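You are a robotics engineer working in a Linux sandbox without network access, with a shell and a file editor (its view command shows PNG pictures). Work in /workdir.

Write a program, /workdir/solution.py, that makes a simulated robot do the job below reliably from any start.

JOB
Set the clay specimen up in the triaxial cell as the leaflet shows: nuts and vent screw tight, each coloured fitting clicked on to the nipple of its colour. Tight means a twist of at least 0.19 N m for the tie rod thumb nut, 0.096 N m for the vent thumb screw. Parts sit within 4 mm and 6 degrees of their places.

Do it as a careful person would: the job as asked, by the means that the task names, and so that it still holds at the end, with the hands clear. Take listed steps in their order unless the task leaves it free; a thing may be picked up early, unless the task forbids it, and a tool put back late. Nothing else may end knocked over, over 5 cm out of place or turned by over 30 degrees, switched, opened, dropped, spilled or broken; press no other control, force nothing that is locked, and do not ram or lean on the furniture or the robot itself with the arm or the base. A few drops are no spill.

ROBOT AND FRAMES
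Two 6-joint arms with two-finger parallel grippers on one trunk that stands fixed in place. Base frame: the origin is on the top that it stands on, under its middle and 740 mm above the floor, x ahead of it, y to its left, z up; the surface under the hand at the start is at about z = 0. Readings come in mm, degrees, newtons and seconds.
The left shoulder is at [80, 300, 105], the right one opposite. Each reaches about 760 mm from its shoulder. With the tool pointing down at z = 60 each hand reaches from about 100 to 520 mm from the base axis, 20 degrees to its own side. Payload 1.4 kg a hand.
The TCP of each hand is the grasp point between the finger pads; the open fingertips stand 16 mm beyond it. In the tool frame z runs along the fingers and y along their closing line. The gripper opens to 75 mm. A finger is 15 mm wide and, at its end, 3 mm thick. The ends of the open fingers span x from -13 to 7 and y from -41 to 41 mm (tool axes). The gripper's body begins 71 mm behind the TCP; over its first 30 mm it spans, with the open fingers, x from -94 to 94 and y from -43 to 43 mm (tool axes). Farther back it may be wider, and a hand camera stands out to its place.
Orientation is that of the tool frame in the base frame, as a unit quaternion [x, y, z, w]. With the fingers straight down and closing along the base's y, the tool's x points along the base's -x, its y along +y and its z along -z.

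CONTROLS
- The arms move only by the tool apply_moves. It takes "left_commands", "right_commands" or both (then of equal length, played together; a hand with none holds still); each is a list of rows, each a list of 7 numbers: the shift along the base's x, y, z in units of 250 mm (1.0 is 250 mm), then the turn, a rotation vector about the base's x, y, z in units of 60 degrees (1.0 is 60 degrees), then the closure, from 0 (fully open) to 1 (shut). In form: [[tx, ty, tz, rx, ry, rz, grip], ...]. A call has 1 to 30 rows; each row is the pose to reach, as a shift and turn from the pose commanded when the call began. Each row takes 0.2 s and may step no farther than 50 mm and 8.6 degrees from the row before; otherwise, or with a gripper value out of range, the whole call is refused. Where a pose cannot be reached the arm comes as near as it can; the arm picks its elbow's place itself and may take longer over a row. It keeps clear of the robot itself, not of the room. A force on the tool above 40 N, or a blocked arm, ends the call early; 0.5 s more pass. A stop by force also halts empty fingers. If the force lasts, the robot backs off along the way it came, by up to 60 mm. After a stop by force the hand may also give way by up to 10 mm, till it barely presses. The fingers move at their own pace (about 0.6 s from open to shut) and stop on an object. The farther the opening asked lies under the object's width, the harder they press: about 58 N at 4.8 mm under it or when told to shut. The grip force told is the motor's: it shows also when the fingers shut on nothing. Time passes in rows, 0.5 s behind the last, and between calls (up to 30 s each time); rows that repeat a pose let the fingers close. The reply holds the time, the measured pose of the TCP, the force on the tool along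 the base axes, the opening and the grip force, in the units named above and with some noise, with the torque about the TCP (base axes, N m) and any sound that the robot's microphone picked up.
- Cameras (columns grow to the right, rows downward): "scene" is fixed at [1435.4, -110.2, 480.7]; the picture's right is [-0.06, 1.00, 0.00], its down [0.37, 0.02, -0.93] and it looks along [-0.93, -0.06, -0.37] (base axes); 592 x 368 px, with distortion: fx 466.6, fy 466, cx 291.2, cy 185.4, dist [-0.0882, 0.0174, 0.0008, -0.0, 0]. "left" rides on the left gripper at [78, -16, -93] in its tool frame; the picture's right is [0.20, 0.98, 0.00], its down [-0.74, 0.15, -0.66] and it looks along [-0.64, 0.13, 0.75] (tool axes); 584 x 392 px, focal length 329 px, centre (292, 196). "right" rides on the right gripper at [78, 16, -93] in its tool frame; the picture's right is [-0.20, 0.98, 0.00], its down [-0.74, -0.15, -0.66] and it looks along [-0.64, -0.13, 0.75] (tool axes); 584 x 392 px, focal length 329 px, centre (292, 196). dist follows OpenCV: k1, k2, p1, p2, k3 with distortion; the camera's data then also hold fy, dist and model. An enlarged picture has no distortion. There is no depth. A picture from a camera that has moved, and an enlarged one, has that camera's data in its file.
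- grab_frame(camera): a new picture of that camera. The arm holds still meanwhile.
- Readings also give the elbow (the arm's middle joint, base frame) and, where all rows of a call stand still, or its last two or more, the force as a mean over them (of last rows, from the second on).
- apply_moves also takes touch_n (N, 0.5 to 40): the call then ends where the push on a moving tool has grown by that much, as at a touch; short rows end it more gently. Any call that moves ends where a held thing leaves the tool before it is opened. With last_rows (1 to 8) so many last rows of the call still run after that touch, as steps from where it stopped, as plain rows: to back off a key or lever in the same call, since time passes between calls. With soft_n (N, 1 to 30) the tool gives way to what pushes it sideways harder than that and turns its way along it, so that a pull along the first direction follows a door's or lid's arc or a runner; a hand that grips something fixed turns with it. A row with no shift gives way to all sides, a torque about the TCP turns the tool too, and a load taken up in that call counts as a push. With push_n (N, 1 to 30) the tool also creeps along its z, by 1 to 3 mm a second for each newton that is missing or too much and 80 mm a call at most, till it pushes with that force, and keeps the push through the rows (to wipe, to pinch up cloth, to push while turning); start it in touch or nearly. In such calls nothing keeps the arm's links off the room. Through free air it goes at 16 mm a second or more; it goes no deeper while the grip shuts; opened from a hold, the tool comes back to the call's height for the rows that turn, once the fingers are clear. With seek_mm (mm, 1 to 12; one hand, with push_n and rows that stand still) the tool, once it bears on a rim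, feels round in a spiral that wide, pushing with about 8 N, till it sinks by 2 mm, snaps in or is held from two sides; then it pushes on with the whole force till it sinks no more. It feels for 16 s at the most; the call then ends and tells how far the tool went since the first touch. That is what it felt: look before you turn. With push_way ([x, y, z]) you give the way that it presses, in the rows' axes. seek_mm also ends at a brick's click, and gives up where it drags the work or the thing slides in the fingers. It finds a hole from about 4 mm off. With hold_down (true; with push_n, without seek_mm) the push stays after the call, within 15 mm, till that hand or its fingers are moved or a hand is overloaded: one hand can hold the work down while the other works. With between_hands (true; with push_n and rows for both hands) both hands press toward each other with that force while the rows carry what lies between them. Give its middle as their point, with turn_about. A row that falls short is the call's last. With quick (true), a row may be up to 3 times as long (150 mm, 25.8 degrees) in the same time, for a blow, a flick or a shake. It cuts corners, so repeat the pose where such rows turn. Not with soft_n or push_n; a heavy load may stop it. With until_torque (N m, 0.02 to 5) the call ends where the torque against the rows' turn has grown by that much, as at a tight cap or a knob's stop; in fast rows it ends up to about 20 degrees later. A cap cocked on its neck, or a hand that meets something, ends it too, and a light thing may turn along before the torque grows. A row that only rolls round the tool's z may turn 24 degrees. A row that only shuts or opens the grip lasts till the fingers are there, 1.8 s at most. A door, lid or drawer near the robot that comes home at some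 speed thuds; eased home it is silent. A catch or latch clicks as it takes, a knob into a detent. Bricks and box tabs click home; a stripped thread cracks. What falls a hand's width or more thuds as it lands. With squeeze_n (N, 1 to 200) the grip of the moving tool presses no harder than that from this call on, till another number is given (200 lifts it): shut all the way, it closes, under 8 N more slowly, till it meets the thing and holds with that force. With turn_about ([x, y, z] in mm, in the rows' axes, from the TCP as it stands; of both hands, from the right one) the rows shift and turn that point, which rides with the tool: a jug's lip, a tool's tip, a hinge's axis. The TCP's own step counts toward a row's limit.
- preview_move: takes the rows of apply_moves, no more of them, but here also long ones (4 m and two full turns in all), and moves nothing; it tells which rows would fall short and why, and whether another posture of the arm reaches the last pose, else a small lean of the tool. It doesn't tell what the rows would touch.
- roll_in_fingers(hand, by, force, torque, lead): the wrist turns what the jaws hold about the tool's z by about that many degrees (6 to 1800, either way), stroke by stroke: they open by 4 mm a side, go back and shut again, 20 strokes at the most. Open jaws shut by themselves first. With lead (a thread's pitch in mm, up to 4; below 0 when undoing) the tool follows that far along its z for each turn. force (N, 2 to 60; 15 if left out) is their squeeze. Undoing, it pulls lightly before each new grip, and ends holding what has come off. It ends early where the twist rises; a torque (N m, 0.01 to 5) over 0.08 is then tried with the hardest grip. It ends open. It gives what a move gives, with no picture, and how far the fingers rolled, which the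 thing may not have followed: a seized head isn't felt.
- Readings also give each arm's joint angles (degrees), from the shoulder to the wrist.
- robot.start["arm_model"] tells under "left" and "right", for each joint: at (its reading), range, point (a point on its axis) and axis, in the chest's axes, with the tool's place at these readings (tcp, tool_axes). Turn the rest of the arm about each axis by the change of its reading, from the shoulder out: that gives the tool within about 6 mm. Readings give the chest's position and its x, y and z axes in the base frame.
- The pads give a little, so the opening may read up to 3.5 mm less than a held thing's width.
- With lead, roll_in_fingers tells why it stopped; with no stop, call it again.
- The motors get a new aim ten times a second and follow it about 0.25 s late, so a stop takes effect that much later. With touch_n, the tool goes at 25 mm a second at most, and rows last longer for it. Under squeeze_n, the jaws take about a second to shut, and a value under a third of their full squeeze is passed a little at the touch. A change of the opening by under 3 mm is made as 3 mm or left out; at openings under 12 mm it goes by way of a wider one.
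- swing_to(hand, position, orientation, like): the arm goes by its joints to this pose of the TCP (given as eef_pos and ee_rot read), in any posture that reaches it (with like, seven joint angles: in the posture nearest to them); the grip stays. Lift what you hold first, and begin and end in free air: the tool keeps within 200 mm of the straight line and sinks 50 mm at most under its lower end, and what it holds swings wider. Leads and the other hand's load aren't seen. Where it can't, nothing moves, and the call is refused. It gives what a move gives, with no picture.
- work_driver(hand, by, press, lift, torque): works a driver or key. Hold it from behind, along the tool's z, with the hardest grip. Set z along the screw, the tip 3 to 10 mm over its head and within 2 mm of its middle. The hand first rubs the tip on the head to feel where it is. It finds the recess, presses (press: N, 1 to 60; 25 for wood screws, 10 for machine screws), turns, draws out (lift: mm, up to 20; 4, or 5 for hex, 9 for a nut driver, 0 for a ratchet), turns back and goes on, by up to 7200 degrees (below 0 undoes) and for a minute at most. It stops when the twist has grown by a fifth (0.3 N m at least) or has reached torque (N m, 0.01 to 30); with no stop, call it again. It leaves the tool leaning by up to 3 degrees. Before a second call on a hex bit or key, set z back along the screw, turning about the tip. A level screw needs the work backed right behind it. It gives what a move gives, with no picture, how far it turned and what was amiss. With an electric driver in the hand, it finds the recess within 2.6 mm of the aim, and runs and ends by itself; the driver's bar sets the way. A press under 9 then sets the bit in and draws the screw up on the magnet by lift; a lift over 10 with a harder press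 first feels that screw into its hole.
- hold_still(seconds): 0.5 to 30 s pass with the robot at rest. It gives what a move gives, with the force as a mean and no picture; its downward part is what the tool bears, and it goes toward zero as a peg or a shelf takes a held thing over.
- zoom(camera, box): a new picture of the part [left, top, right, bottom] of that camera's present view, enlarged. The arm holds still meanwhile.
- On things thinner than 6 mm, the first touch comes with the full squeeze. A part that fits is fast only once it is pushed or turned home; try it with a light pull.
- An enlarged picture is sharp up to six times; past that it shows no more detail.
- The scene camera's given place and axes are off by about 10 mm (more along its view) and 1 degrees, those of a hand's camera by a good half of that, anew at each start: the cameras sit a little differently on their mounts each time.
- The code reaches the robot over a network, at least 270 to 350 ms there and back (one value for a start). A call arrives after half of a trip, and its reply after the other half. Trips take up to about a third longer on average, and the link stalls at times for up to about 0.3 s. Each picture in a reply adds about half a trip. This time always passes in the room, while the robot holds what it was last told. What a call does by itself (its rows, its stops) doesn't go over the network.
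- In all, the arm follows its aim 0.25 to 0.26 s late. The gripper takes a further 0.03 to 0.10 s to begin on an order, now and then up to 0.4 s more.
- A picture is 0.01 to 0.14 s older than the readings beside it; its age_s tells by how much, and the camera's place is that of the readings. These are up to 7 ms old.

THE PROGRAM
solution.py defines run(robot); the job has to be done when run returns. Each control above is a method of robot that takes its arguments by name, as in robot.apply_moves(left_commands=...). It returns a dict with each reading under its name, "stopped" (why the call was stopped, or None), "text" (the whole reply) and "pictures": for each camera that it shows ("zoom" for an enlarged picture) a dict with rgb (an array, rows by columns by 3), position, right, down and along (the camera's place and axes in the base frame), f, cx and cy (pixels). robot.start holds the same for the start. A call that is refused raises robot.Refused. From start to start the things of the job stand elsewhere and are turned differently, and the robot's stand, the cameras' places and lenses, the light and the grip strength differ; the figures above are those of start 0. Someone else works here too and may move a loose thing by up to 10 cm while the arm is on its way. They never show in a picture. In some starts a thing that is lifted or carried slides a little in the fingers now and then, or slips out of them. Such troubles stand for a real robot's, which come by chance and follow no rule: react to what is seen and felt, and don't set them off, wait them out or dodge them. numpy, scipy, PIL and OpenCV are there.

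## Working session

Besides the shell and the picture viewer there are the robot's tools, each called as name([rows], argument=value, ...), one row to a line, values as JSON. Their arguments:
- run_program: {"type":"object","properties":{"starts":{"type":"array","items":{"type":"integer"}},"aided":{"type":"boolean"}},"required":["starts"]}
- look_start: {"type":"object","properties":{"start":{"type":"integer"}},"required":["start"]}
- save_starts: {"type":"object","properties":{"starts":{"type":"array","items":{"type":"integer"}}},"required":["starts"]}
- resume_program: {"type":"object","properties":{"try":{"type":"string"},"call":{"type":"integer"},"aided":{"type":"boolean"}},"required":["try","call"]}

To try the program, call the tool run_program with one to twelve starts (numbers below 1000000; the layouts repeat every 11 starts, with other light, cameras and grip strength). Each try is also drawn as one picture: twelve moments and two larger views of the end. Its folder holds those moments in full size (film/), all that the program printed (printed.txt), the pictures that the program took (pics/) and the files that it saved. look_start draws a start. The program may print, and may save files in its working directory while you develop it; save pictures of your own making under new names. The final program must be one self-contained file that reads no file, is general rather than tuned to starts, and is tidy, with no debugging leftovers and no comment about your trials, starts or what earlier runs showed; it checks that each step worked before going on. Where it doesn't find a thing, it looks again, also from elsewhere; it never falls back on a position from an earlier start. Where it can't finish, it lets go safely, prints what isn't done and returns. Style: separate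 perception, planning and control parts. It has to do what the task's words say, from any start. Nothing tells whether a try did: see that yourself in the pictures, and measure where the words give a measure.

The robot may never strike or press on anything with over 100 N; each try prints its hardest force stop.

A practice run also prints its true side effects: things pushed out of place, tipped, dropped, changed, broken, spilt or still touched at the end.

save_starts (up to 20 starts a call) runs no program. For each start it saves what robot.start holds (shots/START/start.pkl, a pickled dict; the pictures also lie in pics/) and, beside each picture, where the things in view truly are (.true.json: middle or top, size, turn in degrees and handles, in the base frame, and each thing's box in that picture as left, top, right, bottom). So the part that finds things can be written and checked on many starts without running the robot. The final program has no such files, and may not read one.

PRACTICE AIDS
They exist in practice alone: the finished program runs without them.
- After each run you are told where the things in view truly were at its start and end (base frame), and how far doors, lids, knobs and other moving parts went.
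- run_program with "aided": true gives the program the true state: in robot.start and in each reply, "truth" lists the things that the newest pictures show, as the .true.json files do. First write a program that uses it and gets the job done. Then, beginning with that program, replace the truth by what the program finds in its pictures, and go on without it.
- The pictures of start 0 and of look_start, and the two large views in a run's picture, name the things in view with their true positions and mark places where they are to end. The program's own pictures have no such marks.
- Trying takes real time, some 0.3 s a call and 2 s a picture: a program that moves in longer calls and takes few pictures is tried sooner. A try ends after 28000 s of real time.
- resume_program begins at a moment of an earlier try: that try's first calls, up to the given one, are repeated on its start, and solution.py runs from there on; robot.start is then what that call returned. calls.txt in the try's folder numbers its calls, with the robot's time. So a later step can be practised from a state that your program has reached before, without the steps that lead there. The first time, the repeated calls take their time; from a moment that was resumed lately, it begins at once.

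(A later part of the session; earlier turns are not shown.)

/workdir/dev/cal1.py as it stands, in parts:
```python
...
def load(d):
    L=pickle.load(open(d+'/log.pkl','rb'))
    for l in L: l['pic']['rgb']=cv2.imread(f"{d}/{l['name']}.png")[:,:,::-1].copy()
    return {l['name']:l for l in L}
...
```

```bash
cd /workdir; cat src/d_fit.py src/e_kin.py src/f_hand.py
```

```text
# =====================================================================================
# Perception: fitting the models' edges to pictures
# =====================================================================================
class View:
    """A picture without distortion and the frame (right, down, along) of its camera."""

    def __init__(self, picture, frame):
        self.rgb = np.asarray(picture['rgb'])
        self.focal = float(picture['f'])
        self.centre = np.array([picture['cx'], picture['cy']], float) - PIXEL_OFFSET
        self.size = np.array(self.rgb.shape[1::-1])
        self.frame = frame
        self.smooth = cv2.GaussianBlur(self.rgb.astype(np.float32), (0, 0), 0.7)
        self.screens = []

    def project(self, points):
        seen = self.frame.pose.inverse()(points)
        return seen[..., :2] / np.maximum(seen[..., 2:], 1e-3) * self.focal + self.centre

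    def scale(self, point):
        """Pixels to the millimetre at a point."""
        return self.focal / max(self.frame.pose.inverse()(point)[2], 20)

    def on_level(self, pixel, height):
        """The point at a given height that a pixel shows."""
        pose = self.frame.pose
        ray = pose.rot @ np.r_[(np.asarray(pixel) - self.centre) / self.focal, 1]
        return pose.pos + ray * (height - pose.pos[2]) / ray[2]

    def sample(self, pixels, image=None):
        pixels = pixels.astype(np.float32)
        return cv2.remap(self.smooth if image is None else image, pixels[..., 0], pixels[..., 1],
                         cv2.INTER_LINEAR, borderMode=cv2.BORDER_REPLICATE)


def camera_pose(picture):
    axes = np.array([picture['right'], picture['down'], picture['along']], float).T
    return Pose(Rotation.from_matrix(axes).as_matrix(), picture['position'])


class Edges:
    """The points on a body's edges that a view should show, and the edges found near them."""

    def __init__(self, view, body, screens, spacing=4.0):
        self.view, self.body = view, body
        eye, pose = view.frame.pose.pos, body.pose
        local, tangents, numbers = body.shape.edge_points(pose.inverse()(eye), view.focal, spacing)
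        points = pose(local)
        pixels = view.project(points)
        along = (view.project(pose(local + 0.1 * tangents)) - pixels)
        length = np.linalg.norm(along, axis=1)
        keep = ((pixels > 3) & (pixels < view.size - 4)).all(axis=1)
        keep &= ((points - eye) @ view.frame.pose.axis > 20) & (length > 1e-6)
        for screen in {body, *screens, *view.screens}:
            if keep.any():
                back = screen.pose.inverse()
                grow = 2.0 if screen in view.screens and screen is not body else -0.25
                keep[keep] = ~screen.shape.hides(back(eye), back(points[keep]), grow)
        self.local, self.pixels, self.numbers = local[keep], pixels[keep], numbers[keep]
        self.along = along[keep] / length[keep, None]
        self.normals = self.along[:, ::-1] * (1, -1)
        self.offsets = self.strength = np.zeros((len(self.local), 1))

    def __len__(self):
        return len(self.local)

    def search(self, reach):
        """Finds the three best steps in colour across each edge point."""
        steps = np.arange(-reach - 1.5, reach + 1.6, 0.5)
        across = self.pixels[:, None] + steps[None, :, None] * self.normals[:, None]
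        profile = sum(self.view.sample(across + k * self.along[:, None]) for k in (-1.3, 0, 1.3)) / 3
        slope = np.linalg.norm(profile[:, 2:] - profile[:, :-2], axis=2)
        left, middle, right = slope[:, :-2], slope[:, 1:-1], slope[:, 2:]
        peaks = np.where((middle >= left) & (middle > right), middle, 0)
        place = steps[2:-2] + 0.25 * (left - right) / np.minimum(left - 2 * middle + right, -1e-6)
        best = np.argsort(-peaks, axis=1)[:, :3]
        self.strength = np.take_along_axis(peaks, best, 1)
        self.offsets = np.where(self.strength > 0, np.take_along_axis(place, best, 1), 99)

    def misfit(self, width):
        """Each point's distance from its likeliest edge, and the trust in that edge."""
        moved = ((self.view.project(self.body.pose(self.local)) - self.pixels) * self.normals).sum(axis=1)
        gaps = self.offsets - moved[:, None]
        clear = np.clip((self.strength - 2.0) / 6.0, 0, 1)
        rank = np.sqrt(self.strength / np.maximum(self.strength.max(axis=1, keepdims=True), 1e-6))
        trust = clear * rank / (1 + (gaps / width) ** 2) ** 2
        pick = trust.argmax(axis=1)[:, None]
        return np.take_along_axis(gaps, pick, 1)[:, 0], np.take_along_axis(trust, pick, 1)[:, 0]

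    def slopes(self, frame):
        """How the points move across their edges, in pixels, as a frame is nudged."""
        sign = (frame in self.body.chain()) - (frame in self.view.frame.chain())
        if sign == 0:
            return None
        return sign * pixel_slopes(self.view, self.body.pose(self.local), self.normals, frame.pose)


def pixel_slopes(view, points, normals, pose):
    camera = view.frame.pose
    seen = camera.inverse()(points)
    inward = -(normals * seen[:, :2]).sum(axis=1) / seen[:, 2]
    pull = (np.c_[normals, inward] * (view.focal / seen[:, 2:])) @ camera.rot.T
    return np.c_[pull @ pose.rot, np.cross(points - pose.pos, pull) @ pose.rot]


def spread(shift, turn):
    """A covariance from standard deviations in millimetres and degrees (0 holds an axis)."""
    sigma = np.r_[np.broadcast_to(shift, 3), np.broadcast_to(turn, 3) * DEG]
    return np.diag(np.maximum(sigma, 1e-6) ** 2)


class Fit:
    """Moves the free frames until the bodies' edges lie on the edges in the views.

    `sights` pairs each view with the bodies to look for in it. `free` gives for each frame
    that may move the covariance of its present pose. `screens` are things that may hide edges.
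    """

    def __init__(self, sights, free, screens=()):
        self.sights, self.frames, self.screens = sights, list(free), list(screens)
        self.priors = [frame.local for frame in self.frames]
        self.stiffness = np.zeros((6 * len(free),) * 2)
        for i, covariance in enumerate(free.values()):
            self.stiffness[6 * i:6 * i + 6, 6 * i:6 * i + 6] = np.linalg.inv(covariance)
        self.information = self.stiffness
        self.edges = []

    def gather(self, spacing=4.0):
        found = [Edges(view, body, [*bodies, *self.screens], spacing)
                 for view, bodies in self.sights for body in bodies]
        self.edges = [edges for edges in found if len(edges)]

    def slopes(self, edges):
        rows = np.zeros((len(edges), 6 * len(self.frames)))
        for i, frame in enumerate(self.frames):
            part = edges.slopes(frame)
            if part is not None:
                rows[:, 6 * i:6 * i + 6] = part
        return rows

    def drift(self):
        return np.concatenate([prior.step_to(frame.local) for prior, frame in zip(self.priors, self.frames)])

    def apply(self, step):
        for i, frame in enumerate(self.frames):
            frame.local = frame.local.nudged(step[6 * i:6 * i + 6])

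    def improve(self, width):
        information, pull = self.stiffness.copy(), -self.stiffness @ self.drift()
        for edges in self.edges:
            gaps, trust = edges.misfit(width)
            rows = self.slopes(edges)
            # Points on one edge share the model's error, so a long edge counts for less per point.
            crowd = np.bincount(edges.numbers, trust)[edges.numbers]
            shared = EDGE_ERROR * edges.view.scale(edges.body.pose(edges.local.mean(axis=0)))
            weight = trust / (PIXEL_NOISE ** 2 + (shared ** 2 + PIXEL_BIAS ** 2) * crowd / 4)
            information += rows.T @ (rows * weight[:, None])
            pull += rows.T @ (weight * gaps)
        self.information = information
        self.apply(np.linalg.solve(information, pull))

    def refine(self, reaches=(6, 4, 2.5, 2)):
        for reach in reaches:
            self.gather()
            for edges in self.edges:
                edges.search(reach)
            for width in (0.9, 0.65, 0.5):
                self.improve(width * reach)
        return self

    def covariance(self, frame):
        i = 6 * self.frames.index(frame)
        return np.linalg.inv(self.information)[i:i + 6, i:i + 6]

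    def support(self, body=None, view=None):
        """The share of the expected edge points that were found, and their number."""
        hits = [edges.misfit(1.5)[1] > 0.25 for edges in self.edges
                if body in (None, edges.body) and view in (None, edges.view)]
        hits = np.concatenate(hits) if hits else np.zeros(0)
        return float(hits.sum() / max(len(hits), 1)), int(hits.sum())


# =====================================================================================
# The arms' kinematics (joint angles in degrees, without the unused third reading)
# =====================================================================================
SIDE_SIGN = {'left': -1, 'right': 1}
JOINT_LOW = np.array([-148.0, -88, 2, -88, 2, -118])
JOINT_HIGH = np.array([173.0, 118, 175, 88, 178, 118])
POINTING_DOWN = np.diag([-1.0, 1, -1])
UPPER_ARM, FOREARM, WRIST_DROP = 264.0, np.array([245.0, 0, 60]), 74.0
WRIST_TO_TCP = np.array([-44.0, 0, -166.25])


def arm_root(side):
    return np.array([60.0, -300.0 * SIDE_SIGN[side], 105.0])


def arm_chain(side, joints):
    """The tool's pose, and a point on and the direction of each joint's axis."""
    sign, q = SIDE_SIGN[side], np.asarray(joints) * DEG
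    r1 = rot_z(sign * q[0])
    r2 = r1 @ rot_y(q[1])
    r3 = r2 @ rot_y(q[2] - np.pi / 2)
    r4 = r3 @ rot_y(q[3] - np.pi / 2)
    r5 = r4 @ rot_x(-sign * (q[4] - np.pi / 2))
    r6 = r5 @ rot_z(-sign * q[5])
    shoulder = arm_root(side) + 20 * r1[:, 0]
    elbow = shoulder + UPPER_ARM * r2[:, 2]
    bend = elbow + r3 @ FOREARM
    wrist = bend - WRIST_DROP * r4[:, 2]
    points = np.array([arm_root(side), shoulder, elbow, bend, wrist, wrist])
    axes = np.array([sign * UP, r1[:, 1], r1[:, 1], r1[:, 1], -sign * r4[:, 0], -sign * r5[:, 2]])
    return Pose(r6 @ POINTING_DOWN, wrist + r6 @ WRIST_TO_TCP), points, axes


def tool_pose(side, joints):
    return arm_chain(side, joints)[0]


def solve_joints(side, pose):
    """The joint angles, elbow up, for a pose of the tool; None where it is too far."""
    sign, r6 = SIDE_SIGN[side], pose.rot @ POINTING_DOWN
    wrist = pose.pos - r6 @ WRIST_TO_TCP - arm_root(side)
    swing = bearing(wrist)
    rest = rot_z(-swing) @ r6
    pitch = np.arctan2(rest[0, 2], rest[2, 2])
    out = np.hypot(wrist[0], wrist[1]) - 20 + WRIST_DROP * np.sin(pitch)
    up = wrist[2] + WRIST_DROP * np.cos(pitch)
    fore = norm(FOREARM)
    cosine = (out ** 2 + up ** 2 - UPPER_ARM ** 2 - fore ** 2) / (2 * UPPER_ARM * fore)
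    if abs(cosine) > 1:
        return None
    fold = np.arccos(cosine)
    q2 = np.arctan2(out, up) - np.arctan2(fore * np.sin(fold), UPPER_ARM + fore * cosine)
    q3 = fold + np.arctan2(FOREARM[2], FOREARM[0])
    return np.array([sign * swing, q2, q3, wrap(pitch + np.pi - q2 - q3),
                     np.pi / 2 + sign * np.arcsin(np.clip(rest[1, 2], -1, 1)),
                     -sign * np.arctan2(rest[1, 0], rest[1, 1])]) / DEG


def joint_room(joints):
    """How many degrees the joints are from their nearest stop or from a straight elbow."""
    if joints is None:
        return -90.0
    return float(min((joints - JOINT_LOW).min(), (JOINT_HIGH - joints).min(), joints[2] - 14))


def aim(azimuth, tilt):
    """The tool turned `tilt` degrees from straight down towards `azimuth`, closing line level.

    The camera is on the side away from the azimuth; a negative tilt brings it on top.
    """
    return rot_z(azimuth * DEG) @ rot_y(-tilt * DEG) @ POINTING_DOWN


def camera_mount(side):
    """The hand camera's nominal pose in the tool's frame."""
    s = SIDE_SIGN[side]
    along = unit([-0.6428, -0.1315 * s, 0.7547])
    right = unit([-0.2004 * s, 0.9797, 0])
    return Pose(np.c_[right, np.cross(along, right), along], (78.0, 16.0 * s, -93.0))


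def finger_shape(sign):
    """One finger in the tool's axes, with its pad at y = 0."""
    named = dict(tip=(6.2, -0.36, 15.4), heel=(-6.1, -0.24, 14.7), tip_back=(6.2, 2.82, 15.4),
                 heel_back=(-6.1, 2.82, 14.7), front=(6.7, 2.73, -46.8), rear=(-47.2, 1.6, -31.8),
                 rear_back=(-47.7, 12.8, -31.8), bend=(6.1, 7.7, -11.6), rib=(6.1, 20.4, -41.8))
    at = {name: np.multiply(point, (1, sign, 1)) for name, point in named.items()}
    root = np.multiply([(7, 3, -62), (7, 26, -62), (7, 26, -50), (-60, 26, -50), (-60, 3, -62), (-60, 26, -62)],
                       (1, sign, 1))
    shape = Shape().block([point for name, point in at.items() if name != 'rib'])
    shape.block([at['bend'], at['front'], at['rear'], at['rear_back'], *root])
    for a, b in (('tip', 'front'), ('heel', 'rear'), ('tip', 'heel'), ('tip_back', 'bend'),
                 ('bend', 'rib'), ('tip', 'tip_back')):
        trim = unit(at[b] - at[a]) * (1.5 if norm(at[b] - at[a]) > 8 else 0.7)
        shape.lines.append((at[a] + trim, at[b] - trim))
    tail = [(x, y * sign, z) for x, z in ((-48, -32), (-60, -62), (-93, -53), (-93, -62)) for y in (8, 25)]
    return shape.block(tail)


def palm_shape(side):
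    """The gripper's rails and motor and the camera on its stalk, in the tool's axes."""
    shape = Shape().box((-88, -44, -86), (0, 44, -58), edges=False)
    shape.box((-98, -17, -114), (-70, 17, -86), edges=False).drum(30, -195, -86, (-44, 0))
    cube = camera_mount(side)([(x, y, z) for x in (-13, 13) for y in (-11, 11) for z in (-26, -2)])
    stalk = [np.add(end, (0, y, z)) for end in (cube.mean(axis=0), (-44, 0, -116)) for y in (-4, 4) for z in (-4, 4)]
    return shape.block(cube).block(stalk)


def skin(shape, step):
    """Points about `step` apart along the ridges of a shape's blocks and round its drums."""
    points = []
    for corners in shape.corners:
        pairs = {tuple(sorted(face[[i, i - 1]])) for face in ConvexHull(corners).simplices for i in range(3)}
        points += [np.linspace(corners[a], corners[b], 2 + int(norm(corners[a] - corners[b]) / step))
                   for a, b in pairs]
    for x, y, radius, foot, top in shape.walls:
        angles = np.linspace(0, 2 * np.pi, 6 + int(2 * np.pi * radius / step), endpoint=False)
        points += [[radius * heading(a) + (x, y, z) for a in angles]
                   for z in np.linspace(foot, top, 2 + int((top - foot) / step))]
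    points = np.vstack(points)
    return points[np.unique((points / (0.6 * step)).round(), axis=0, return_index=True)[1]]


class ArmModel:
    """Where the tool truly is for given joint readings, learnt from the hand camera's pictures.

    The unknowns come in sixes: the tool's seat on the wrist, the arm's seat on the table,
    the joints' zeros, their give under the arm's weight and their play.
    """
    MEAN = np.r_[np.zeros(18), 0, 0.05, 0.13, 0.27, 0.8, 0.3, 0.13, 0.01, 0.01, 0.02, 0.03, 0.02]
    SIGMA = np.r_[0.8, 0.8, 0.8, 0.5, 0.5, 0.5, 14, 14, 5, 0.8, 0.8, 0.5, 1.5, 1.0, 1.5, 4.0, 2.5, 3.0,
                  1e-3, 0.03, 0.08, 0.12, 0.6, 0.3, 0.05, 0.02, 0.02, 0.03, 0.03, 0.03]
    UNITS = np.array([1, 1, 1, DEG, DEG, DEG])
    SCATTER = spread(0.35, 0.08)

    def __init__(self, side):
        self.side = side
        self.values = self.MEAN.copy()
        self.covariance = np.diag(self.SIGMA ** 2)
        self.samples = []

    def torques(self, joints, load=0.0):
        tool, points, axes = arm_chain(self.side, joints)
        masses = np.array([0, 1.2, 0.9, 0.45, 0.4, 0.6, load])
        middles = np.vstack([points[0], (points[1:4] + points[2:5]) / 2,
                             tool([(-44, 0, -160), (-44, 0, -85), (0, 0, 0)])])
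        return np.array([-9.81e-3 * np.cross(masses[j:] @ (middles[j:] - points[j]), UP) @ axes[j]
                         for j in range(6)])

    def seats(self):
        foot = Pose(None, arm_root(self.side) * (1, 1, 0))
        return (Pose().nudged(self.values[:6] * self.UNITS),
                foot.nudged(self.values[6:12] * self.UNITS) @ foot.inverse())

    def factors(self, joints, slack, load):
        return np.array([np.ones(6), self.torques(joints, load), -np.asarray(slack, float)])

    def true_joints(self, joints, factors):
        return joints + (factors * self.values[12:].reshape(3, 6)).sum(axis=0)

    def predict(self, joints, factors):
        """The tool's true pose and how it changes, along its own axes, with the unknowns."""
        tool_seat, arm_seat = self.seats()
        tool, points, axes = arm_chain(self.side, self.true_joints(joints, factors))
        tool = tool @ tool_seat

        def turning(about, directions):
            return DEG * np.c_[np.cross(directions, tool.pos - about) @ tool.rot, directions @ tool.rot].T

        by_joint = turning(points, axes)
        slopes = np.hstack([np.diag(self.UNITS), np.r_[tool.rot.T, np.zeros((3, 3))],
                            turning(arm_root(self.side) * (1, 1, 0), np.eye(3)),
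                            *(by_joint * factor for factor in factors)])
        return arm_seat @ tool, slopes

    def doubt(self, joints, factors):
        slopes = self.predict(joints, factors)[1]
        return slopes @ self.covariance @ slopes.T + self.SCATTER

    def learn(self, joints, factors, seen, information):
        """Adds a pose of the tool that a picture gave and estimates the unknowns again."""
        weight = np.linalg.solve(np.eye(6) + information @ self.SCATTER, information)
        self.samples.append((joints, factors, seen, weight))
        for _ in range(3):
            total, pull = np.diag(self.SIGMA ** -2.0), (self.MEAN - self.values) / self.SIGMA ** 2
            for i, (joints, factors, seen, weight) in enumerate(self.samples):
                pose, slopes = self.predict(joints, factors)
                miss = pose.step_to(seen)
                if len(self.samples) > 4:
                    weight = weight / (1 + miss @ weight @ miss / 25)
                total += slopes.T @ weight @ slopes
                pull += slopes.T @ weight @ miss
            self.covariance = np.linalg.inv(total)
            self.values += self.covariance @ pull

    def joints_for(self, pose, load=0.0):
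        """The readings at which the tool truly has this pose, and the room that the joints have."""
        tool_seat, arm_seat = self.seats()
        true = solve_joints(self.side, arm_seat.inverse() @ pose @ tool_seat.inverse())
        if true is None:
            return None, joint_room(None)
        joints = true - self.values[12:18] - self.values[18:24] * self.torques(true, load)
        return joints, min(joint_room(joints), joint_room(true))
```

```bash
cd /workdir; cat dev/lib.py dev/tools.py dev/world10.py dev/mont.py; cat solution.py; ls runs; cat shots/0/pics/000_scene.true.json | head -60
```

```text
import numpy as np, cv2, pickle, time
from scipy.spatial.transform import Rotation as Rot
np.set_printoptions(precision=2,suppress=True,linewidth=170)
D=np.pi/180
def rx(a): c,s=np.cos(a),np.sin(a); return np.array([[1,0,0],[0,c,-s],[0,s,c]])
def ry(a): c,s=np.cos(a),np.sin(a); return np.array([[c,0,s],[0,1,0],[-s,0,c]])
def rz(a): c,s=np.cos(a),np.sin(a); return np.array([[c,-s,0],[s,c,0],[0,0,1]])
def expm(v): return cv2.Rodrigues(np.asarray(v,float))[0]
def logm(R): return Rot.from_matrix(R).as_rotvec()
R0=np.diag([-1.,1,-1])
SG={'left':-1,'right':1}
LO=np.array([-148,-88,2,-88,2,-118.]);HI=np.array([173,118,175,88,178,118.])
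def fk(side,q,frames=False):
    s=SG[side]; q=np.asarray(q)*D
    R1=rz(s*q[0]); p1=np.array([60,-300.*s,105]); p2=p1+R1@[20,0,0]
    R2=R1@ry(q[1]); p3=p2+R2@[0,0,264]
    R3=R2@ry(q[2]-np.pi/2); p4=p3+R3@[245,0,60]
    R4=R3@ry(q[3]-np.pi/2); p5=p4+R4@[0,0,-74]
    R5=R4@rx(-s*(q[4]-np.pi/2)); R6=R5@rz(-s*q[5])
    p=p5+R6@[-44,0,-166.25]
    if frames: return p,R6@R0,np.array([p1,p2,p3,p4,p5,p5]),np.array([[0,0,s],R1[:,1],R1[:,1],R1[:,1],-s*R4[:,0],-s*R5[:,2]])
    return p,R6@R0
def ik(side,p,R):
    s=SG[side]; R6=R@R0; w=p-R6@[-44,0,-166.25]-[60,-300.*s,105]
    a1=np.arctan2(w[1],w[0]); M=rz(-a1)@R6
    a5=np.arcsin(-M[1,2]); ph=np.arctan2(M[0,2],M[2,2]); a6=np.arctan2(M[1,0],M[1,1])
    x=np.hypot(w[0],w[1])-20+74*np.sin(ph); z=w[2]+74*np.cos(ph)
    L=np.hypot(245,60); c=(x*x+z*z-264**2-L*L)/(2*264*L)
    if abs(c)>1: return None
    e=np.arccos(c); q2=np.arctan2(x,z)-np.arctan2(L*np.sin(e),264+L*np.cos(e)); q3=e+np.arctan2(60,245)
    return np.array([s*a1,q2,q3,ph+np.pi-q2-q3,np.pi/2-s*a5,-s*a6])/D
def margin(q): return -99 if q is None else min((q-LO).min(),(HI-q).min())
def ori(az,tilt,roll=0):
    """tool pointing to azimuth az, tilt from straight down (camera below for tilt>0)"""
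    return rz(az*D)@ry(-tilt*D)@rz(roll*D)@R0
class Rob:
    def __init__(s,robot):
        s.robot=robot; s.r=dict(robot.start); s.grip={'left':0,'right':0}; s.log=[]; s.n=0
    def call(s,name,**k):
        r=getattr(s.robot,name)(**k)
        s.r.update(r); s.n+=1
        if r.get('stopped'): print('STOP',name,r['stopped'])
        return r
    def pose(s,side): return np.array(s.r[side+'_eef_pos']),Rot.from_quat(s.r[side+'_ee_rot']).as_matrix()
    def q(s,side): return np.delete(s.r[side+'_joint angles'],2)
    def f(s,side): return np.array(s.r[side+'_ft_force'])
    def rel(s,side,d=(0,0,0),w=(0,0,0),grip=None,step=30,rstep=6,hold=0,n=None,**k):
        if grip is not None: s.grip[side]=grip
        d=np.array(d,float);w=np.array(w,float)
        n=n or int(max(1,np.ceil(np.linalg.norm(d)/step),np.ceil(np.linalg.norm(w)/rstep)))
        if n+hold>30:
            s.rel(side,d/2,w/2,None,step,rstep,0,**k); return s.rel(side,d/2,w/2,None,step,rstep,hold,**k)
        rows=[[*(d*t/250),*(w*t/60),s.grip[side]] for t in list(np.arange(1,n+1)/n)+[1]*hold]
        return s.call('apply_moves',**{side+'_commands':rows},**k)
    def to(s,side,p,R=None,**k):
        p0,Rn=s.pose(side)
        return s.rel(side,np.array(p)-p0,(0,0,0) if R is None else logm(R@Rn.T)/D,**k)
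    def snap(s,name,cam,box=None):
        r=s.call('grab_frame',camera=cam) if box is None else s.call('zoom',camera=cam,box=[float(b) for b in box])
        p=r['pictures'][cam if box is None else 'zoom']
        cv2.imwrite(name+'.png',p['rgb'][:,:,::-1])
        s.log.append(dict(name=name,cam=cam,pic={k:v for k,v in p.items() if k!='rgb'},r={k:v for k,v in s.r.items() if k not in('pictures','text','arm_model')},keys=list(r.keys())))
        pickle.dump(s.log,open('log.pkl','wb'))
        return p
    def zoom_at(s,name,P,half):
        c=s.robot.start['pictures']['scene']; d=np.array(P)-c['position']
        x,y=d@c['right']/(d@c['along']),d@c['down']/(d@c['along']); r2=x*x+y*y; k=1+c['dist'][0]*r2+c['dist'][1]*r2*r2
        u,v=c['cx']+c['f']*x*k,c['cy']+c['f']*y*k; h=c['f']*half/(d@c['along'])
        H,W=c['rgb'].shape[:2]
        u=np.clip(u,h,W-h); v=np.clip(v,h*.62,H-h*.62)
        return s.snap(name,'scene',[u-h,v-h*.62,u+h,v+h*.62])
def jmove(b,side,q2,hold=0,**k):
    while True:
        q=b.q(side); p0,Rn=fk(side,q)
        n=1
        while True:
            P=[fk(side,q+(q2-q)*t) for t in np.linspace(0,1,n+1)]
            if all(np.linalg.norm(a[0]-c[0])<35 and np.linalg.norm(logm(a[1]@c[1].T))<7*D for a,c in zip(P,P[1:])): break
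            n+=1
        rows=[[*((p-p0)/250),*(logm(R@Rn.T)/D/60),b.grip[side]] for p,R in P[1:]]
        last=len(rows)<=20
        r=b.call('apply_moves',**{side+'_commands':rows[:20]+(rows[-1:]*hold if last else [])},**k)
        if last or r['stopped']: return r
import sys; sys.path.insert(0,'/workdir/dev')
from sol import *
import pickle, json
np.set_printoptions(precision=2,suppress=True,linewidth=170)
def draw(view,bodies,screens=(),sc=1,color=None):
    im=cv2.resize(view.rgb[:,:,::-1].copy(),None,fx=sc,fy=sc,interpolation=cv2.INTER_CUBIC)
    for b in bodies:
        e=Edges(view,b,[*bodies,*screens],4)
        if not len(e): continue
        e.search(2); g,t=e.misfit(1.5)
        for p,k in zip(e.pixels,t):
            p=((p+.5)*sc-.5).round().astype(int)
            cv2.circle(im,tuple(p.tolist()),1 if sc>1 else 0,color or ((255,0,255) if k>.25 else (0,0,255)),-1)
    return im
def sheet(name,ims,cols=3):
    h=max(i.shape[0] for i in ims); w=max(i.shape[1] for i in ims)
    M=np.zeros((h*((len(ims)+cols-1)//cols),w*cols,3),np.uint8)
    for k,i in enumerate(ims): M[k//cols*h:k//cols*h+i.shape[0],k%cols*w:k%cols*w+i.shape[1]]=i
    cv2.imwrite(f'/workdir/v/{name}.png',M)
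def loadlog(run):
    import glob
    d=glob.glob(f'/workdir/runs/{run:03d}_*')[0]
    L=pickle.load(open(d+'/log.pkl','rb'))
    for l in L: l['pic']['rgb']=cv2.imread(f"{d}/{l['name']}.png")[:,:,::-1].copy()
    return {l['name']:l for l in L},d
def shift_search(view,bodies,reach,screens=(),blur=2.0):
    g=cv2.GaussianBlur(view.rgb.astype(np.float32),(0,0),1.0)
    gx,gy=cv2.Sobel(g,cv2.CV_32F,1,0)/8,cv2.Sobel(g,cv2.CV_32F,0,1)/8
    mag=np.sqrt((gx**2+gy**2).sum(2))
    maps=[]
    for k in range(8):
        a=k*np.pi/8; d=np.linalg.norm(gx*np.cos(a)+gy*np.sin(a),axis=2)
        m=(d/(mag+1e-3))**8*np.clip((mag-2)/10,0,1)
        m=cv2.GaussianBlur(m,(0,0),blur); m-=cv2.GaussianBlur(m,(0,0),4*blur)
        maps.append(np.pad(m,reach))
    S=np.zeros((2*reach+1,)*2,np.float32)
    for b in bodies:
        e=Edges(view,b,[*bodies,*screens],5)
        for p,n in zip(e.pixels.round().astype(int),e.normals):
            S+=maps[int(round(np.arctan2(n[1],n[0])/np.pi*8))%8][p[1]:p[1]+2*reach+1,p[0]:p[0]+2*reach+1]
    i=np.unravel_index(S.argmax(),S.shape)
    return np.array([i[1]-reach,i[0]-reach]),S.max()
from tools import *
NAMES={'triaxial cell base':'base','cell head':'head','porous disc':'disc','loading pad':'pad','triaxial specimen':'specimen','cell chamber':'chamber','cell line coupler':'red','back line coupler':'blue','pore pressure sensor':'yellow','tie rod thumb nut':'nut','tie rod washer':'washer','loading ram':'ram','vent thumb screw':'vent screw','disc rest':'rest'}
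def world_from_truth(T):
    B=[]
    for t in T:
        if t['name'] not in NAMES: continue
        n=NAMES[t['name']]; p=upright([*t['centre'][:2],t['foot_top_z'][0]],t['yaw']*DEG)
        if n=='base': p=p@Pose(None,(0,27.5,0))
        if n=='washer': p.pos[2]=17.3
        B.append(Body(n,SHAPES[n],p))
    nuts=[b for b in B if b.name=='nut']
    if len(nuts)==3: B.append(Body('tray',SHAPES['tray'],upright([*np.mean([b.local.pos[:2] for b in nuts],0),0],nuts[0].local.yaw)))
    ds=[b for b in B if b.name in('disc','pad')]
    if len(ds)==3 and not any(b.name=='rest' for b in B): B.append(Body('rest',SHAPES['rest'],upright([*np.mean([b.local.pos[:2] for b in ds],0),0],ds[0].local.yaw)))
    return B
def world10(): return world_from_truth(pickle.load(open('/workdir/runs/007_start10/truth.pkl','rb')))
import sys, cv2, numpy as np
# mont.py out cols file...
out, cols, fs = sys.argv[1], int(sys.argv[2]), sys.argv[3:]
import os
sc=float(os.environ.get('SC',1))
ims=[cv2.imread(f) for f in fs]
if sc!=1: ims=[cv2.resize(i,None,fx=sc,fy=sc,interpolation=cv2.INTER_AREA) for i in ims]
h=max(i.shape[0] for i in ims); w=max(i.shape[1] for i in ims)
rows=(len(ims)+cols-1)//cols
M=np.zeros((h*rows,w*cols,3),np.uint8)
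for k,(i,f) in enumerate(zip(ims,fs)):
    i=i.copy(); cv2.putText(i,f.split('/')[-1][:-4],(3,14),0,0.45,(255,0,255),1)
    M[k//cols*h:k//cols*h+i.shape[0],k%cols*w:k%cols*w+i.shape[1]]=i
cv2.imwrite('/workdir/v/'+out+'.png',M)
import sys; sys.path.insert(0,'/workdir/dev')
from lib import *
def run(robot):
    b=Rob(robot); Q=pickle.load(open('/workdir/dev/poses.pkl','rb'))
    b.snap('s_full','scene',[0,0,592,368])
    for S in ('left','right'):
        b.rel(S,(0,0,60),(0,-15,0))
        jmove(b,S,Q[S][0])
        for g in (0,.5,.9):
            b.rel(S,grip=g,hold=3); b.snap(f'f{S}{int(g*10)}',S); b.snap(f'f{S}{int(g*10)}z',S,[150,110,410,284])
        b.rel(S,grip=0,hold=3)
        for i,q in enumerate(Q[S][1:]):
            jmove(b,S,q,hold=2)
            b.snap(f'{S}{i}',S)
            if i%5==0: b.zoom_at(f's{S}{i}',b.pose(S)[0]+b.pose(S)[1]@[-10,0,-60],150)
        if S=='left':
            b.rel(S,(0,0,60),(0,-15,0)); jmove(b,S,np.array([0,0,70,70,90,0.]))
002_start10
003_start10
004_start10
005_start10
006_start10
007_start10
008_start10
008_start21
009_start10
009_start21
{"time_s": 0.0, "things": [{"name": "triaxial cell base", "centre": [466.0, -96.0, 99.0], "size": [160.0, 215.0, 198.0], "yaw": 136.0, "tilt": 0, "foot_top_z": [0.0, 198.0], "box": [261, 153, 374, 270]}, {"name": "porous disc", "centre": [789.0, -250.0, 20.0], "size": [38.0, 38.0, 8.0], "yaw": 145.0, "tilt": 0, "foot_top_z": [16.0, 24.0], "box": [214, 305, 237, 322]}, {"name": "porous disc", "centre": [732.0, -209.0, 20.0], "size": [38.0, 38.0, 8.0], "yaw": 145.0, "tilt": 0, "foot_top_z": [16.0, 24.0], "box": [243, 288, 264, 304]}, {"name": "triaxial specimen", "centre": [587.0, -209.0, 38.0], "size": [38.0, 38.0, 76.0], "yaw": 117.0, "tilt": 0, "foot_top_z": [0.0, 76.0], "box": [253, 230, 271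, 271]}, {"name": "loading pad", "centre": [675.0, -169.0, 24.0], "size": [38.0, 38.0, 16.0], "yaw": 145.0, "tilt": 0, "foot_top_z": [16.0, 32.0], "box": [268, 271, 288, 287]}, {"name": "cell chamber", "centre": [508.0, -280.0, 71.0], "size": [90.0, 90.0, 142.0], "yaw": 135.0, "tilt": 0, "foot_top_z": [0.0, 142.0], "box": [213, 183, 255, 257]}, {"name": "cell head", "centre": [676.0, -386.0, 18.0], "size": [140.0, 140.0, 35.0], "yaw": 129.0, "tilt": 0, "foot_top_z": [0.0, 35.0], "box": [132, 261, 205, 305]}, {"name": "loading ram", "centre": [81.0, 65.0, 53.0], "size": [22.0, 22.0, 90.0], "yaw": 146.0, "tilt": 0, "foot_top_z": [8.0, 98.0], "box": [367, 156, 375, 177]}, {"name": "tie rod thumb nut", "centre": [232.0, -38.0, 16.0], "size": [27.0, 27.0, 16.0], "yaw": 146.0, "tilt": 0, "foot_top_z": [8.0, 24.0], "box": [334, 196, 343, 204]}, {"name": "tie rod thumb nut", "centre": [182.0, -4.0, 16.0], "size": [27.0, 27.0, 16.0], "yaw": 146.0, "tilt": 0, "foot_top_z": [8.0, 24.0], "box": [345, 190, 354, 197]}, {"name": "tie rod thumb nut", "centre": [133.0, 30.0, 16.0], "size": [27.0, 27.0, 16.0], "yaw": 146.0, "tilt": 0, "foot_top_z": [8.0, 24.0], "box": [355, 185, 364, 191]}, {"name": "vent thumb screw", "centre": [121.0, 123.0, 35.0], "size": [20.0, 20.0, 45.0], "yaw": 146.0, "tilt": 0, "foot_top_z": [12.0, 57.0], "box": [387, 173, 394, 187]}, {"name": "cell line coupler", "centre": [354.0, 198.0, 17.0], "size": [21.0, 21.0, 34.0], "yaw": 131.0, "tilt": 0, "foot_top_z": [0.0, 34.0], "box": [427, 212, 437, 227]}, {"name": "back line coupler", "centre": [445.0, 121.0, 17.0], "size": [21.0, 21.0, 34.0], "yaw": 154.0, "tilt": 0, "foot_top_z": [0.0, 34.0], "box": [404, 227, 414, 243]}, {"name": "pore pressure sensor", "centre": [304.0, 159.0, 25.0], "size": [21.0, 21.0, 50.0],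 "yaw": 124.0, "tilt": 0, "foot_top_z": [0.0, 50.0], "box": [409, 198, 418, 219]}, {"name": "leaflet", "centre": [481.0, -502.0, 133.0], "size": [420.0, 193.0, 265.0], "yaw": 136.0, "tilt": 0, "foot_top_z": [0.0, 265.0], "box": [27, 113, 240, 287]}]}
```

View /workdir/start0/pics/000_scene.png

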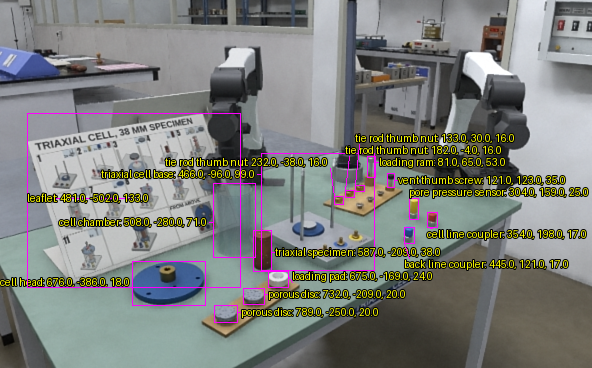

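```bash
cd /workdir; cat dev/cal2.py dev/cal3.py dev/fing1.py; cat dev/build.py; python3 - <<'E'
import pickle
for s in range(11):
    import json
    T=json.load(open(f'/workdir/shots/{s}/pics/000_scene.true.json'))['things']
    print(s,' '.join(f"{t['name'].split()[-1][:5]}({t['centre'][0]:.0f},{t['centre'][1]:.0f},{t['yaw']:.0f})" for t in T))
E
```

```text
from cal1 import *
def torques(side,q):
    T,P,A=arm_chain(side,q)
    ms=[(1.2,(P[1]+P[2])/2,1),(0.9,(P[2]+P[3])/2,2),(0.45,(P[3]+P[4])/2+np.cross(A[3],P[4]-P[3])*-0.3,3),(0.4,T([-44,0,-160]),4),(0.6,T([-44,0,-85]),5)]
    t=np.zeros(6)
    for m,c,k in ms:
        for j in range(k+1): t[j]+=np.cross(c-P[j],[0,0,-9.81e-3*m])@A[j]
    return t
def model(side,q,x,feat,dq=None):
    t=torques(side,q); k=0; d=x[6:12].copy(); k=12; W=Pose()
    for f in feat:
        if f=='flex': d+=x[k:k+6]*t
        if f=='play': d+=x[k:k+6]*np.tanh(t/0.1)
        if f=='gain': d+=x[k:k+6]*(q-[30,0,90,60,90,0])/60
        if f=='dir': d+=x[k:k+6]*np.tanh(dq/2)
        if f=='sin': d+=x[k:k+6]*np.sin(2*q*DEG)
        if f=='cos': d+=x[k:k+6]*np.cos(2*q*DEG)
        if f=='root': W=Pose(rot_of(x[k+3:k+6]*DEG*.3),x[k:k+3]*2)
        k+=6
    return W@tool_pose(side,q+d)@camera_mount(side).nudged(x[:6]*[3,3,3,.3*DEG,.3*DEG,.3*DEG])
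from scipy.optimize import least_squares
def fit(D,side,feat,show=False):
    def res(x,raw=False):
        out=[]
        for d in D:
            e=Pose(*d['true']).step_to(model(side,d['qq'],x,feat,d['dq']))
            out.append(e/[1,1,1,DEG,DEG,DEG] if raw else d['W']@e)
        return np.array(out) if raw else np.r_[np.concatenate(out),x/3]
    r=least_squares(res,np.zeros(12+6*len(feat)),loss='soft_l1')
    e=res(r.x,True)
    print(side,feat,'cost %.0f'%r.cost,'med',np.median(np.abs(e),0)*1.48)
    if show:
        print(r.x.reshape(-1,6))
    return r.x,e
def prep(st,side,minsup=.85):
    A=[d for d in pickle.load(open(f'cal{st}.pkl','rb')) if d['side']==side]; prev=A[0]['q']
    for d in A:
        d['dq']=d['q']-prev; prev=d['q']
        d['qq']=solve_joints(side,Pose(*d['read'])@camera_mount(side).inverse())
        d['W']=np.linalg.cholesky(np.linalg.inv(d['cov']+spread(.4,.1))).T
    return [d for d in A if d['sup'][0]>minsup]
if __name__=='__main__':
  for st in (10,21):
    for side in('left','right'):
        D=prep(st,side); print(st,len(D))
        for feat in ([],['flex'],['flex','play'],['flex','dir'],['flex','gain'],['flex','root'],['flex','play','dir','gain']):
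            fit(D,side,feat,len(feat)==4)
from cal2 import *
def cols(side,q,t,dq,f):
    if f=='off': return np.ones(6)
    if f=='flex': return t
    if f=='play': return np.tanh(t/0.1)
    if f=='gain': return (q-[30,0,90,60,90,0])/60
    if f=='dir': return np.tanh(dq/2)
    if f=='sin': return np.sin(2*q*DEG)
    if f=='cos': return np.cos(2*q*DEG)
def pred(side,d,x,feat):
    q=d['qq']; C=[cols(side,q,d['t'],d['dq'],f) for f in feat]
    dq=sum(c*x[12+6*i:18+6*i] for i,c in enumerate(C))
    T,P,A=arm_chain(side,q+dq); r=arm_root(side)*[1,1,0]
    W=Pose(None,r)@Pose(rot_of(x[9:12]*DEG),x[6:9])@Pose(None,-r)
    cam=T@camera_mount(side).nudged(x[:6]*[1,1,1,DEG,DEG,DEG])
    Jq=np.vstack([cam.rot.T@np.cross(A,cam.pos-P).T,cam.rot.T@A.T])*DEG
    Jr=np.block([[cam.rot.T,cam.rot.T@np.cross(np.eye(3),cam.pos-r).T*DEG],[np.zeros((3,3)),cam.rot.T*DEG]])
    return W@cam,np.hstack([np.diag([1,1,1,DEG,DEG,DEG]),Jr]+[Jq*c for c in C])
SIG=dict(off=3,flex=.5,play=.3,gain=.5,dir=.3,sin=.3,cos=.3)
def fit2(D,side,feat,show=False):
    s=np.r_[[5]*3,[.6]*3,[10]*3,[2]*3,np.repeat([SIG[f] for f in feat],6)]; x=np.zeros(len(s))
    for it in range(8):
        H=np.diag(1/s**2); g=-x/s**2; E=[]; c=0
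        for d in D:
            p,J=pred(side,d,x,feat); e=p.step_to(Pose(*d['true'])); E.append(e/[1,1,1,DEG,DEG,DEG])
            J=d['W']@J; e=d['W']@e; w=1/(1+e@e/20) if it>1 else 1; c+=20*np.log(1+e@e/20)
            H+=w*J.T@J; g+=w*J.T@e
        x+=np.linalg.solve(H,g)
    print(side,feat,'cost %.0f'%c,np.median(np.abs(E),0)*1.48)
    if show: print(np.c_[x.reshape(-1,6),np.sqrt(np.diag(np.linalg.inv(H))).reshape(-1,6)])
    return x,np.array(E)
def prep2(st,side,minsup=.85):
    D=prep(st,side,minsup)
    for d in D:
        d['t']=torques(side,d['qq']); d['W']=np.linalg.cholesky(np.linalg.inv(d['cov']+spread(.25,.06))).T
    return D
if __name__=='__main__':
  for st in (10,21):
    for side in('left','right'):
        D=prep2(st,side); print(st,len(D))
        for feat in (['off'],['off','flex'],['off','flex','play'],['off','flex','dir'],['off','flex','gain'],['off','flex','sin','cos']):
            fit2(D,side,feat,feat[-1]=='dir')
from cal3 import *
from dims2 import shape_fit
P=dict(ax=7,az=14.5,bx=-3,bz=14.5,ay=0,by=0,t=2.8,dx=6,dy=3.5,cx=-45,cy=2.5,ky=7.5,kz=-12,kx=6,ey=23.5,ex=4.5,c2y=11,c2x=-45)
def verts(P):
    return dict(A=(P['ax'],P['ay'],P['az']),B=(P['bx'],P['by'],P['bz']),A2=(P['ax'],P['t'],P['az']),B2=(P['bx'],P['t'],P['bz']),D=(P['dx'],P['dy'],-50),C=(P['cx'],P['cy'],-35),C2=(P['c2x'],P['c2y'],-35),K=(P['kx'],P['ky'],P['kz']),E=(P['ex'],P['ey'],-45))
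def shapes(P):
    S={}
    for k,n in((1,'f+'),(-1,'f-')):
        V={a:np.array(v,float)*[1,k,1] for a,v in verts(P).items()}
        s=Shape(); s.block([V[a] for a in('A','B','A2','B2','D','C','C2','K')]); s.block([V[a] for a in('K','E','D','C','C2')])
        for a,b in(('A','D'),('B','C'),('A','B'),('A2','K'),('K','E'),('A','A2'),('B2','C2')):
            d=unit(V[b]-V[a]); m=1.5 if norm(V[b]-V[a])>8 else .7; s.lines.append((V[a]+m*d,V[b]-m*d))
        S[n]=s
    return S
S=shapes(P); sights=[]; free={}; Ball=[]
def pair(w,parent):
    B=[Body('f+',S['f+'],Pose(None,(0,w/2,0)),parent),Body('f-',S['f-'],Pose(None,(0,-w/2,0)),parent)]; Ball.extend(B); return B
def init(v,B):
    s,sc=shift_search(v,B,25,blur=1.5)
    v.frame.local=v.frame.local.nudged([-s[0]*130/v.focal,-s[1]*130/v.focal,0,0,0,0])
    Fit([(v,B)],{v.frame:spread(5,.1)}).refine((12,12,10,8,6,4,3))
cams={}
for s in range(11):
    d=pickle.load(open(f'../shots/{s}/start.pkl','rb'))
    for side in('left','right'):
        fr=Frame(camera_mount(side)); v=View(d['pictures'][side],fr); B=pair(75,None); init(v,B); sights.append((v,B)); cams[s,side]=fr
SV=[]
for st in(10,21):
    L=load(f'/workdir/runs/009_start{st}')
    sc=Frame(camera_pose(L['s_full']['pic'])); v=View(L['s_full']['pic'],sc); W=world10()
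    s,_=shift_search(v,W,60); sc.local=sc.local.nudged([0,0,0,s[1]/v.focal,-s[0]/v.focal,0]); Fit([(v,W)],{sc:spread(15,3)}).refine((8,6,4,3,2,2))
    for side in('left','right'):
        if st==21:
            fr=Frame(camera_mount(side)); init(View(L[f'f{side}0']['pic'],fr),pair(75,None)); cams[st,side]=fr
        fr=cams[st,side]
        for g in '059':
            for z in('','z'):
                l=L[f'f{side}{g}{z}']; sights.append((View(l['pic'],fr),pair(l['r'][side+'_gripper_width'],None)))
        D=prep2(st,side,0); feat=['off','flex','dir']; x,_=fit2([d for d in D if d['sup'][0]>.85],side,feat)
        for i in range(0,45,5):
            cam=pred(side,D[i],x,feat)[0]; hand=Frame(cam@fr.local.inverse()); B=pair(75,hand)
            SV.append((View(L[f's{side}{i}']['pic'],sc),B)); free[hand]=spread(2,.4)
class Anch(Fit): pass
for (s,side),fr in cams.items(): free[fr]=spread(5,.3)
f=Fit(sights+SV,free)
for i,fr in enumerate(f.frames):
    for (s,side),c in cams.items():
        if c is fr: f.priors[i]=camera_mount(side)
for r in (8,6,6,5,4,4,3,3,2,2): sd=shape_fit(f,Ball,P,list(P),shapes,r,sig=2)
print({k:(round(float(P[k]),2),round(float(sd[k]),2)) for k in P})
for (s,side),fr in cams.items(): print(s,side,camera_mount(side).step_to(fr.local)/[1,1,1,DEG,DEG,DEG])
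sheet('a',[draw(v,B) for v,B in [sights[i] for i in(0,23,25,27,29,33)]+[SV[i] for i in(0,1,3)]])
pickle.dump([(v.rgb,v.focal,v.centre,v.frame.pose.rot,v.frame.pose.pos,B[0].parent.pose.rot,B[0].parent.pose.pos) for v,B in SV],open('gripviews.pkl','wb'))
import glob,sys
parts=sorted(glob.glob('/workdir/src/[a-z]_*.py'))
txt=''.join(open(p).read() for p in parts)
open('/workdir/dev/sol.py','w').write(txt)
if len(sys.argv)>1: open('/workdir/solution.py','w').write(txt)
0 base(466,-96,136) disc(789,-250,145) disc(732,-209,145) speci(587,-209,117) pad(675,-169,145) chamb(508,-280,135) head(676,-386,129) ram(81,65,146) nut(232,-38,146) nut(182,-4,146) nut(133,30,146) screw(121,123,146) coupl(354,198,131) coupl(445,121,154) senso(304,159,124) leafl(481,-502,136)
1 base(415,-95,145) disc(787,-209,143) disc(731,-167,143) speci(572,-151,125) pad(674,-125,143) chamb(501,-281,145) head(666,-387,167) washe(304,45,153) ram(110,66,153) nut(272,-17,153) nut(219,10,153) nut(165,38,153) screw(142,128,153) coupl(318,226,124) coupl(432,111,152) senso(330,132,168)
2 base(426,-92,124) disc(779,-273,120) disc(744,-212,120) speci(645,-62,151) pad(708,-152,120) chamb(547,-238,146) head(644,-351,137) ram(128,158,122) nut(225,4,122) nut(193,54,122) nut(161,105,122) screw(187,195,122) coupl(343,177,109) coupl(444,130,118) senso(444,197,135) leafl(446,-515,129)
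3 base(413,-122,147) disc(773,-315,117) disc(741,-253,117) speci(631,-25,157) pad(710,-190,117) chamb(556,-274,143) head(644,-413,136) washe(306,62,145) ram(117,111,145) nut(265,5,145) nut(216,40,145) nut(167,75,145) screw(158,168,145) coupl(350,212,169) coupl(455,73,161) senso(423,163,158)
4 base(431,-95,152) disc(746,-243,140) disc(692,-198,140) speci(602,-16,128) pad(639,-153,140) chamb(578,-234,144) head(640,-374,136) washe(296,60,162) ram(101,49,162) nut(274,-7,162) nut(217,11,162) nut(160,30,162) screw(123,116,162) coupl(336,165,133) coupl(461,92,145) senso(421,190,106)
5 base(421,-128,131) disc(762,-256,133) disc(714,-205,133) speci(589,15,127) pad(667,-154,133) chamb(569,-240,134) head(663,-366,135) washe(317,29,144) washe(268,65,144) washe(220,100,144) ram(128,81,144) nut(275,-27,144) nut(227,8,144) nut(178,44,144) screw(170,137,144) coupl(444,171,120)
6 base(417,-126,128) disc(762,-222,134) disc(713,-172,134) speci(569,-25,160) pad(664,-122,134) chamb(470,-301,131) head(667,-357,128) washe(275,-2,143) washe(227,34,143) ram(87,52,143) nut(233,-58,143) nut(185,-22,143) nut(137,14,143) screw(129,108,143) coupl(273,183,134) coupl(400,112,136)
7 base(396,-94,130) disc(800,-287,144) disc(743,-246,144) speci(616,-8,105) pad(687,-205,144) chamb(530,-196,130) head(659,-379,158) washe(303,90,143) washe(255,127,143) ram(116,144,143) nut(261,35,143) nut(213,71,143) nut(165,107,143) screw(158,200,143) coupl(378,212,168) coupl(458,135,129)
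8 base(474,-62,146) disc(753,-283,108) disc(732,-216,108) speci(621,-118,127) pad(710,-150,108) chamb(551,-231,127) head(614,-384,127) washe(277,39,121) ram(124,159,121) nut(217,3,121) nut(186,54,121) nut(155,106,121) screw(184,195,121) coupl(431,169,155) coupl(408,122,147) senso(345,168,110)
9 base(413,-98,143) disc(802,-278,129) disc(758,-223,129) speci(641,-69,147) pad(714,-169,129) chamb(509,-277,97) head(656,-381,139) washe(286,21,116) washe(259,74,116) ram(142,152,116) nut(224,-11,116) nut(197,43,116) nut(170,97,116) screw(205,183,116) coupl(342,178,156) coupl(411,121,103)
10 base(409,-94,145) disc(815,-264,128) disc(772,-209,128) speci(648,-73,166) pad(729,-154,128) chamb(545,-268,119) head(668,-375,141) ram(123,129,121) nut(217,-26,121) nut(186,25,121) nut(155,76,121) screw(183,166,121) coupl(400,222,120) coupl(493,89,119) senso(453,174,161) leafl(466,-519,124)
```

```bash
cd /workdir; python3 dev/mont.py a 3 runs/009_start10/sright{0,5,10,15,20,25}.png; python3 - <<'E'
import pickle
for t in pickle.load(open('/workdir/runs/007_start10/truth.pkl','rb')): print(t)
E
```

```text
{'name': 'triaxial cell base', 'centre': [409.0, -94.0, 99.0], 'size': [160.0, 215.0, 198.0], 'yaw': 145.0, 'tilt': 0, 'foot_top_z': [0.0, 198.0]}
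{'name': 'porous disc', 'centre': [815.0, -264.0, 20.0], 'size': [38.0, 38.0, 8.0], 'yaw': 128.0, 'tilt': 0, 'foot_top_z': [16.0, 24.0]}
{'name': 'porous disc', 'centre': [772.0, -209.0, 20.0], 'size': [38.0, 38.0, 8.0], 'yaw': 128.0, 'tilt': 0, 'foot_top_z': [16.0, 24.0]}
{'name': 'triaxial specimen', 'centre': [648.0, -73.0, 38.0], 'size': [38.0, 38.0, 76.0], 'yaw': 166.0, 'tilt': 0, 'foot_top_z': [0.0, 76.0]}
{'name': 'loading pad', 'centre': [729.0, -154.0, 24.0], 'size': [38.0, 38.0, 16.0], 'yaw': 128.0, 'tilt': 0, 'foot_top_z': [16.0, 32.0]}
{'name': 'cell chamber', 'centre': [545.0, -268.0, 71.0], 'size': [90.0, 90.0, 142.0], 'yaw': 119.0, 'tilt': 0, 'foot_top_z': [0.0, 142.0]}
{'name': 'cell head', 'centre': [668.0, -375.0, 18.0], 'size': [140.0, 140.0, 35.0], 'yaw': 141.0, 'tilt': 0, 'foot_top_z': [0.0, 35.0]}
{'name': 'loading ram', 'centre': [123.0, 129.0, 53.0], 'size': [22.0, 22.0, 90.0], 'yaw': 121.0, 'tilt': 0, 'foot_top_z': [8.0, 98.0]}
{'name': 'tie rod thumb nut', 'centre': [217.0, -26.0, 16.0], 'size': [27.0, 27.0, 16.0], 'yaw': 121.0, 'tilt': 0, 'foot_top_z': [8.0, 24.0]}
{'name': 'tie rod thumb nut', 'centre': [186.0, 25.0, 16.0], 'size': [27.0, 27.0, 16.0], 'yaw': 121.0, 'tilt': 0, 'foot_top_z': [8.0, 24.0]}
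{'name': 'tie rod thumb nut', 'centre': [155.0, 76.0, 16.0], 'size': [27.0, 27.0, 16.0], 'yaw': 121.0, 'tilt': 0, 'foot_top_z': [8.0, 24.0]}
{'name': 'vent thumb screw', 'centre': [183.0, 166.0, 35.0], 'size': [20.0, 20.0, 45.0], 'yaw': 121.0, 'tilt': 0, 'foot_top_z': [12.0, 57.0]}
{'name': 'cell line coupler', 'centre': [400.0, 222.0, 17.0], 'size': [21.0, 21.0, 34.0], 'yaw': 120.0, 'tilt': 0, 'foot_top_z': [0.0, 34.0]}
{'name': 'back line coupler', 'centre': [493.0, 89.0, 17.0], 'size': [21.0, 21.0, 34.0], 'yaw': 119.0, 'tilt': 0, 'foot_top_z': [0.0, 34.0]}
{'name': 'pore pressure sensor', 'centre': [453.0, 174.0, 25.0], 'size': [21.0, 21.0, 50.0], 'yaw': 161.0, 'tilt': 0, 'foot_top_z': [0.0, 50.0]}
{'name': 'leaflet', 'centre': [466.0, -519.0, 133.0], 'size': [420.0, 193.0, 265.0], 'yaw': 124.0, 'tilt': 0, 'foot_top_z': [0.0, 265.0]}
{'name': 'tie rod washer', 'centre': [277.0, 10.0, 19.0], 'size': [22.0, 22.0, 3.0], 'yaw': 121.0, 'tilt': 0, 'foot_top_z': [17.0, 20.0]}
{'name': 'tie rod washer', 'centre': [246.0, 61.0, 19.0], 'size': [22.0, 22.0, 3.0], 'yaw': 121.0, 'tilt': 0, 'foot_top_z': [17.0, 20.0]}
{'name': 'tie rod washer', 'centre': [215.0, 112.0, 19.0], 'size': [22.0, 22.0, 3.0], 'yaw': 121.0, 'tilt': 0, 'foot_top_z': [17.0, 20.0]}
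```

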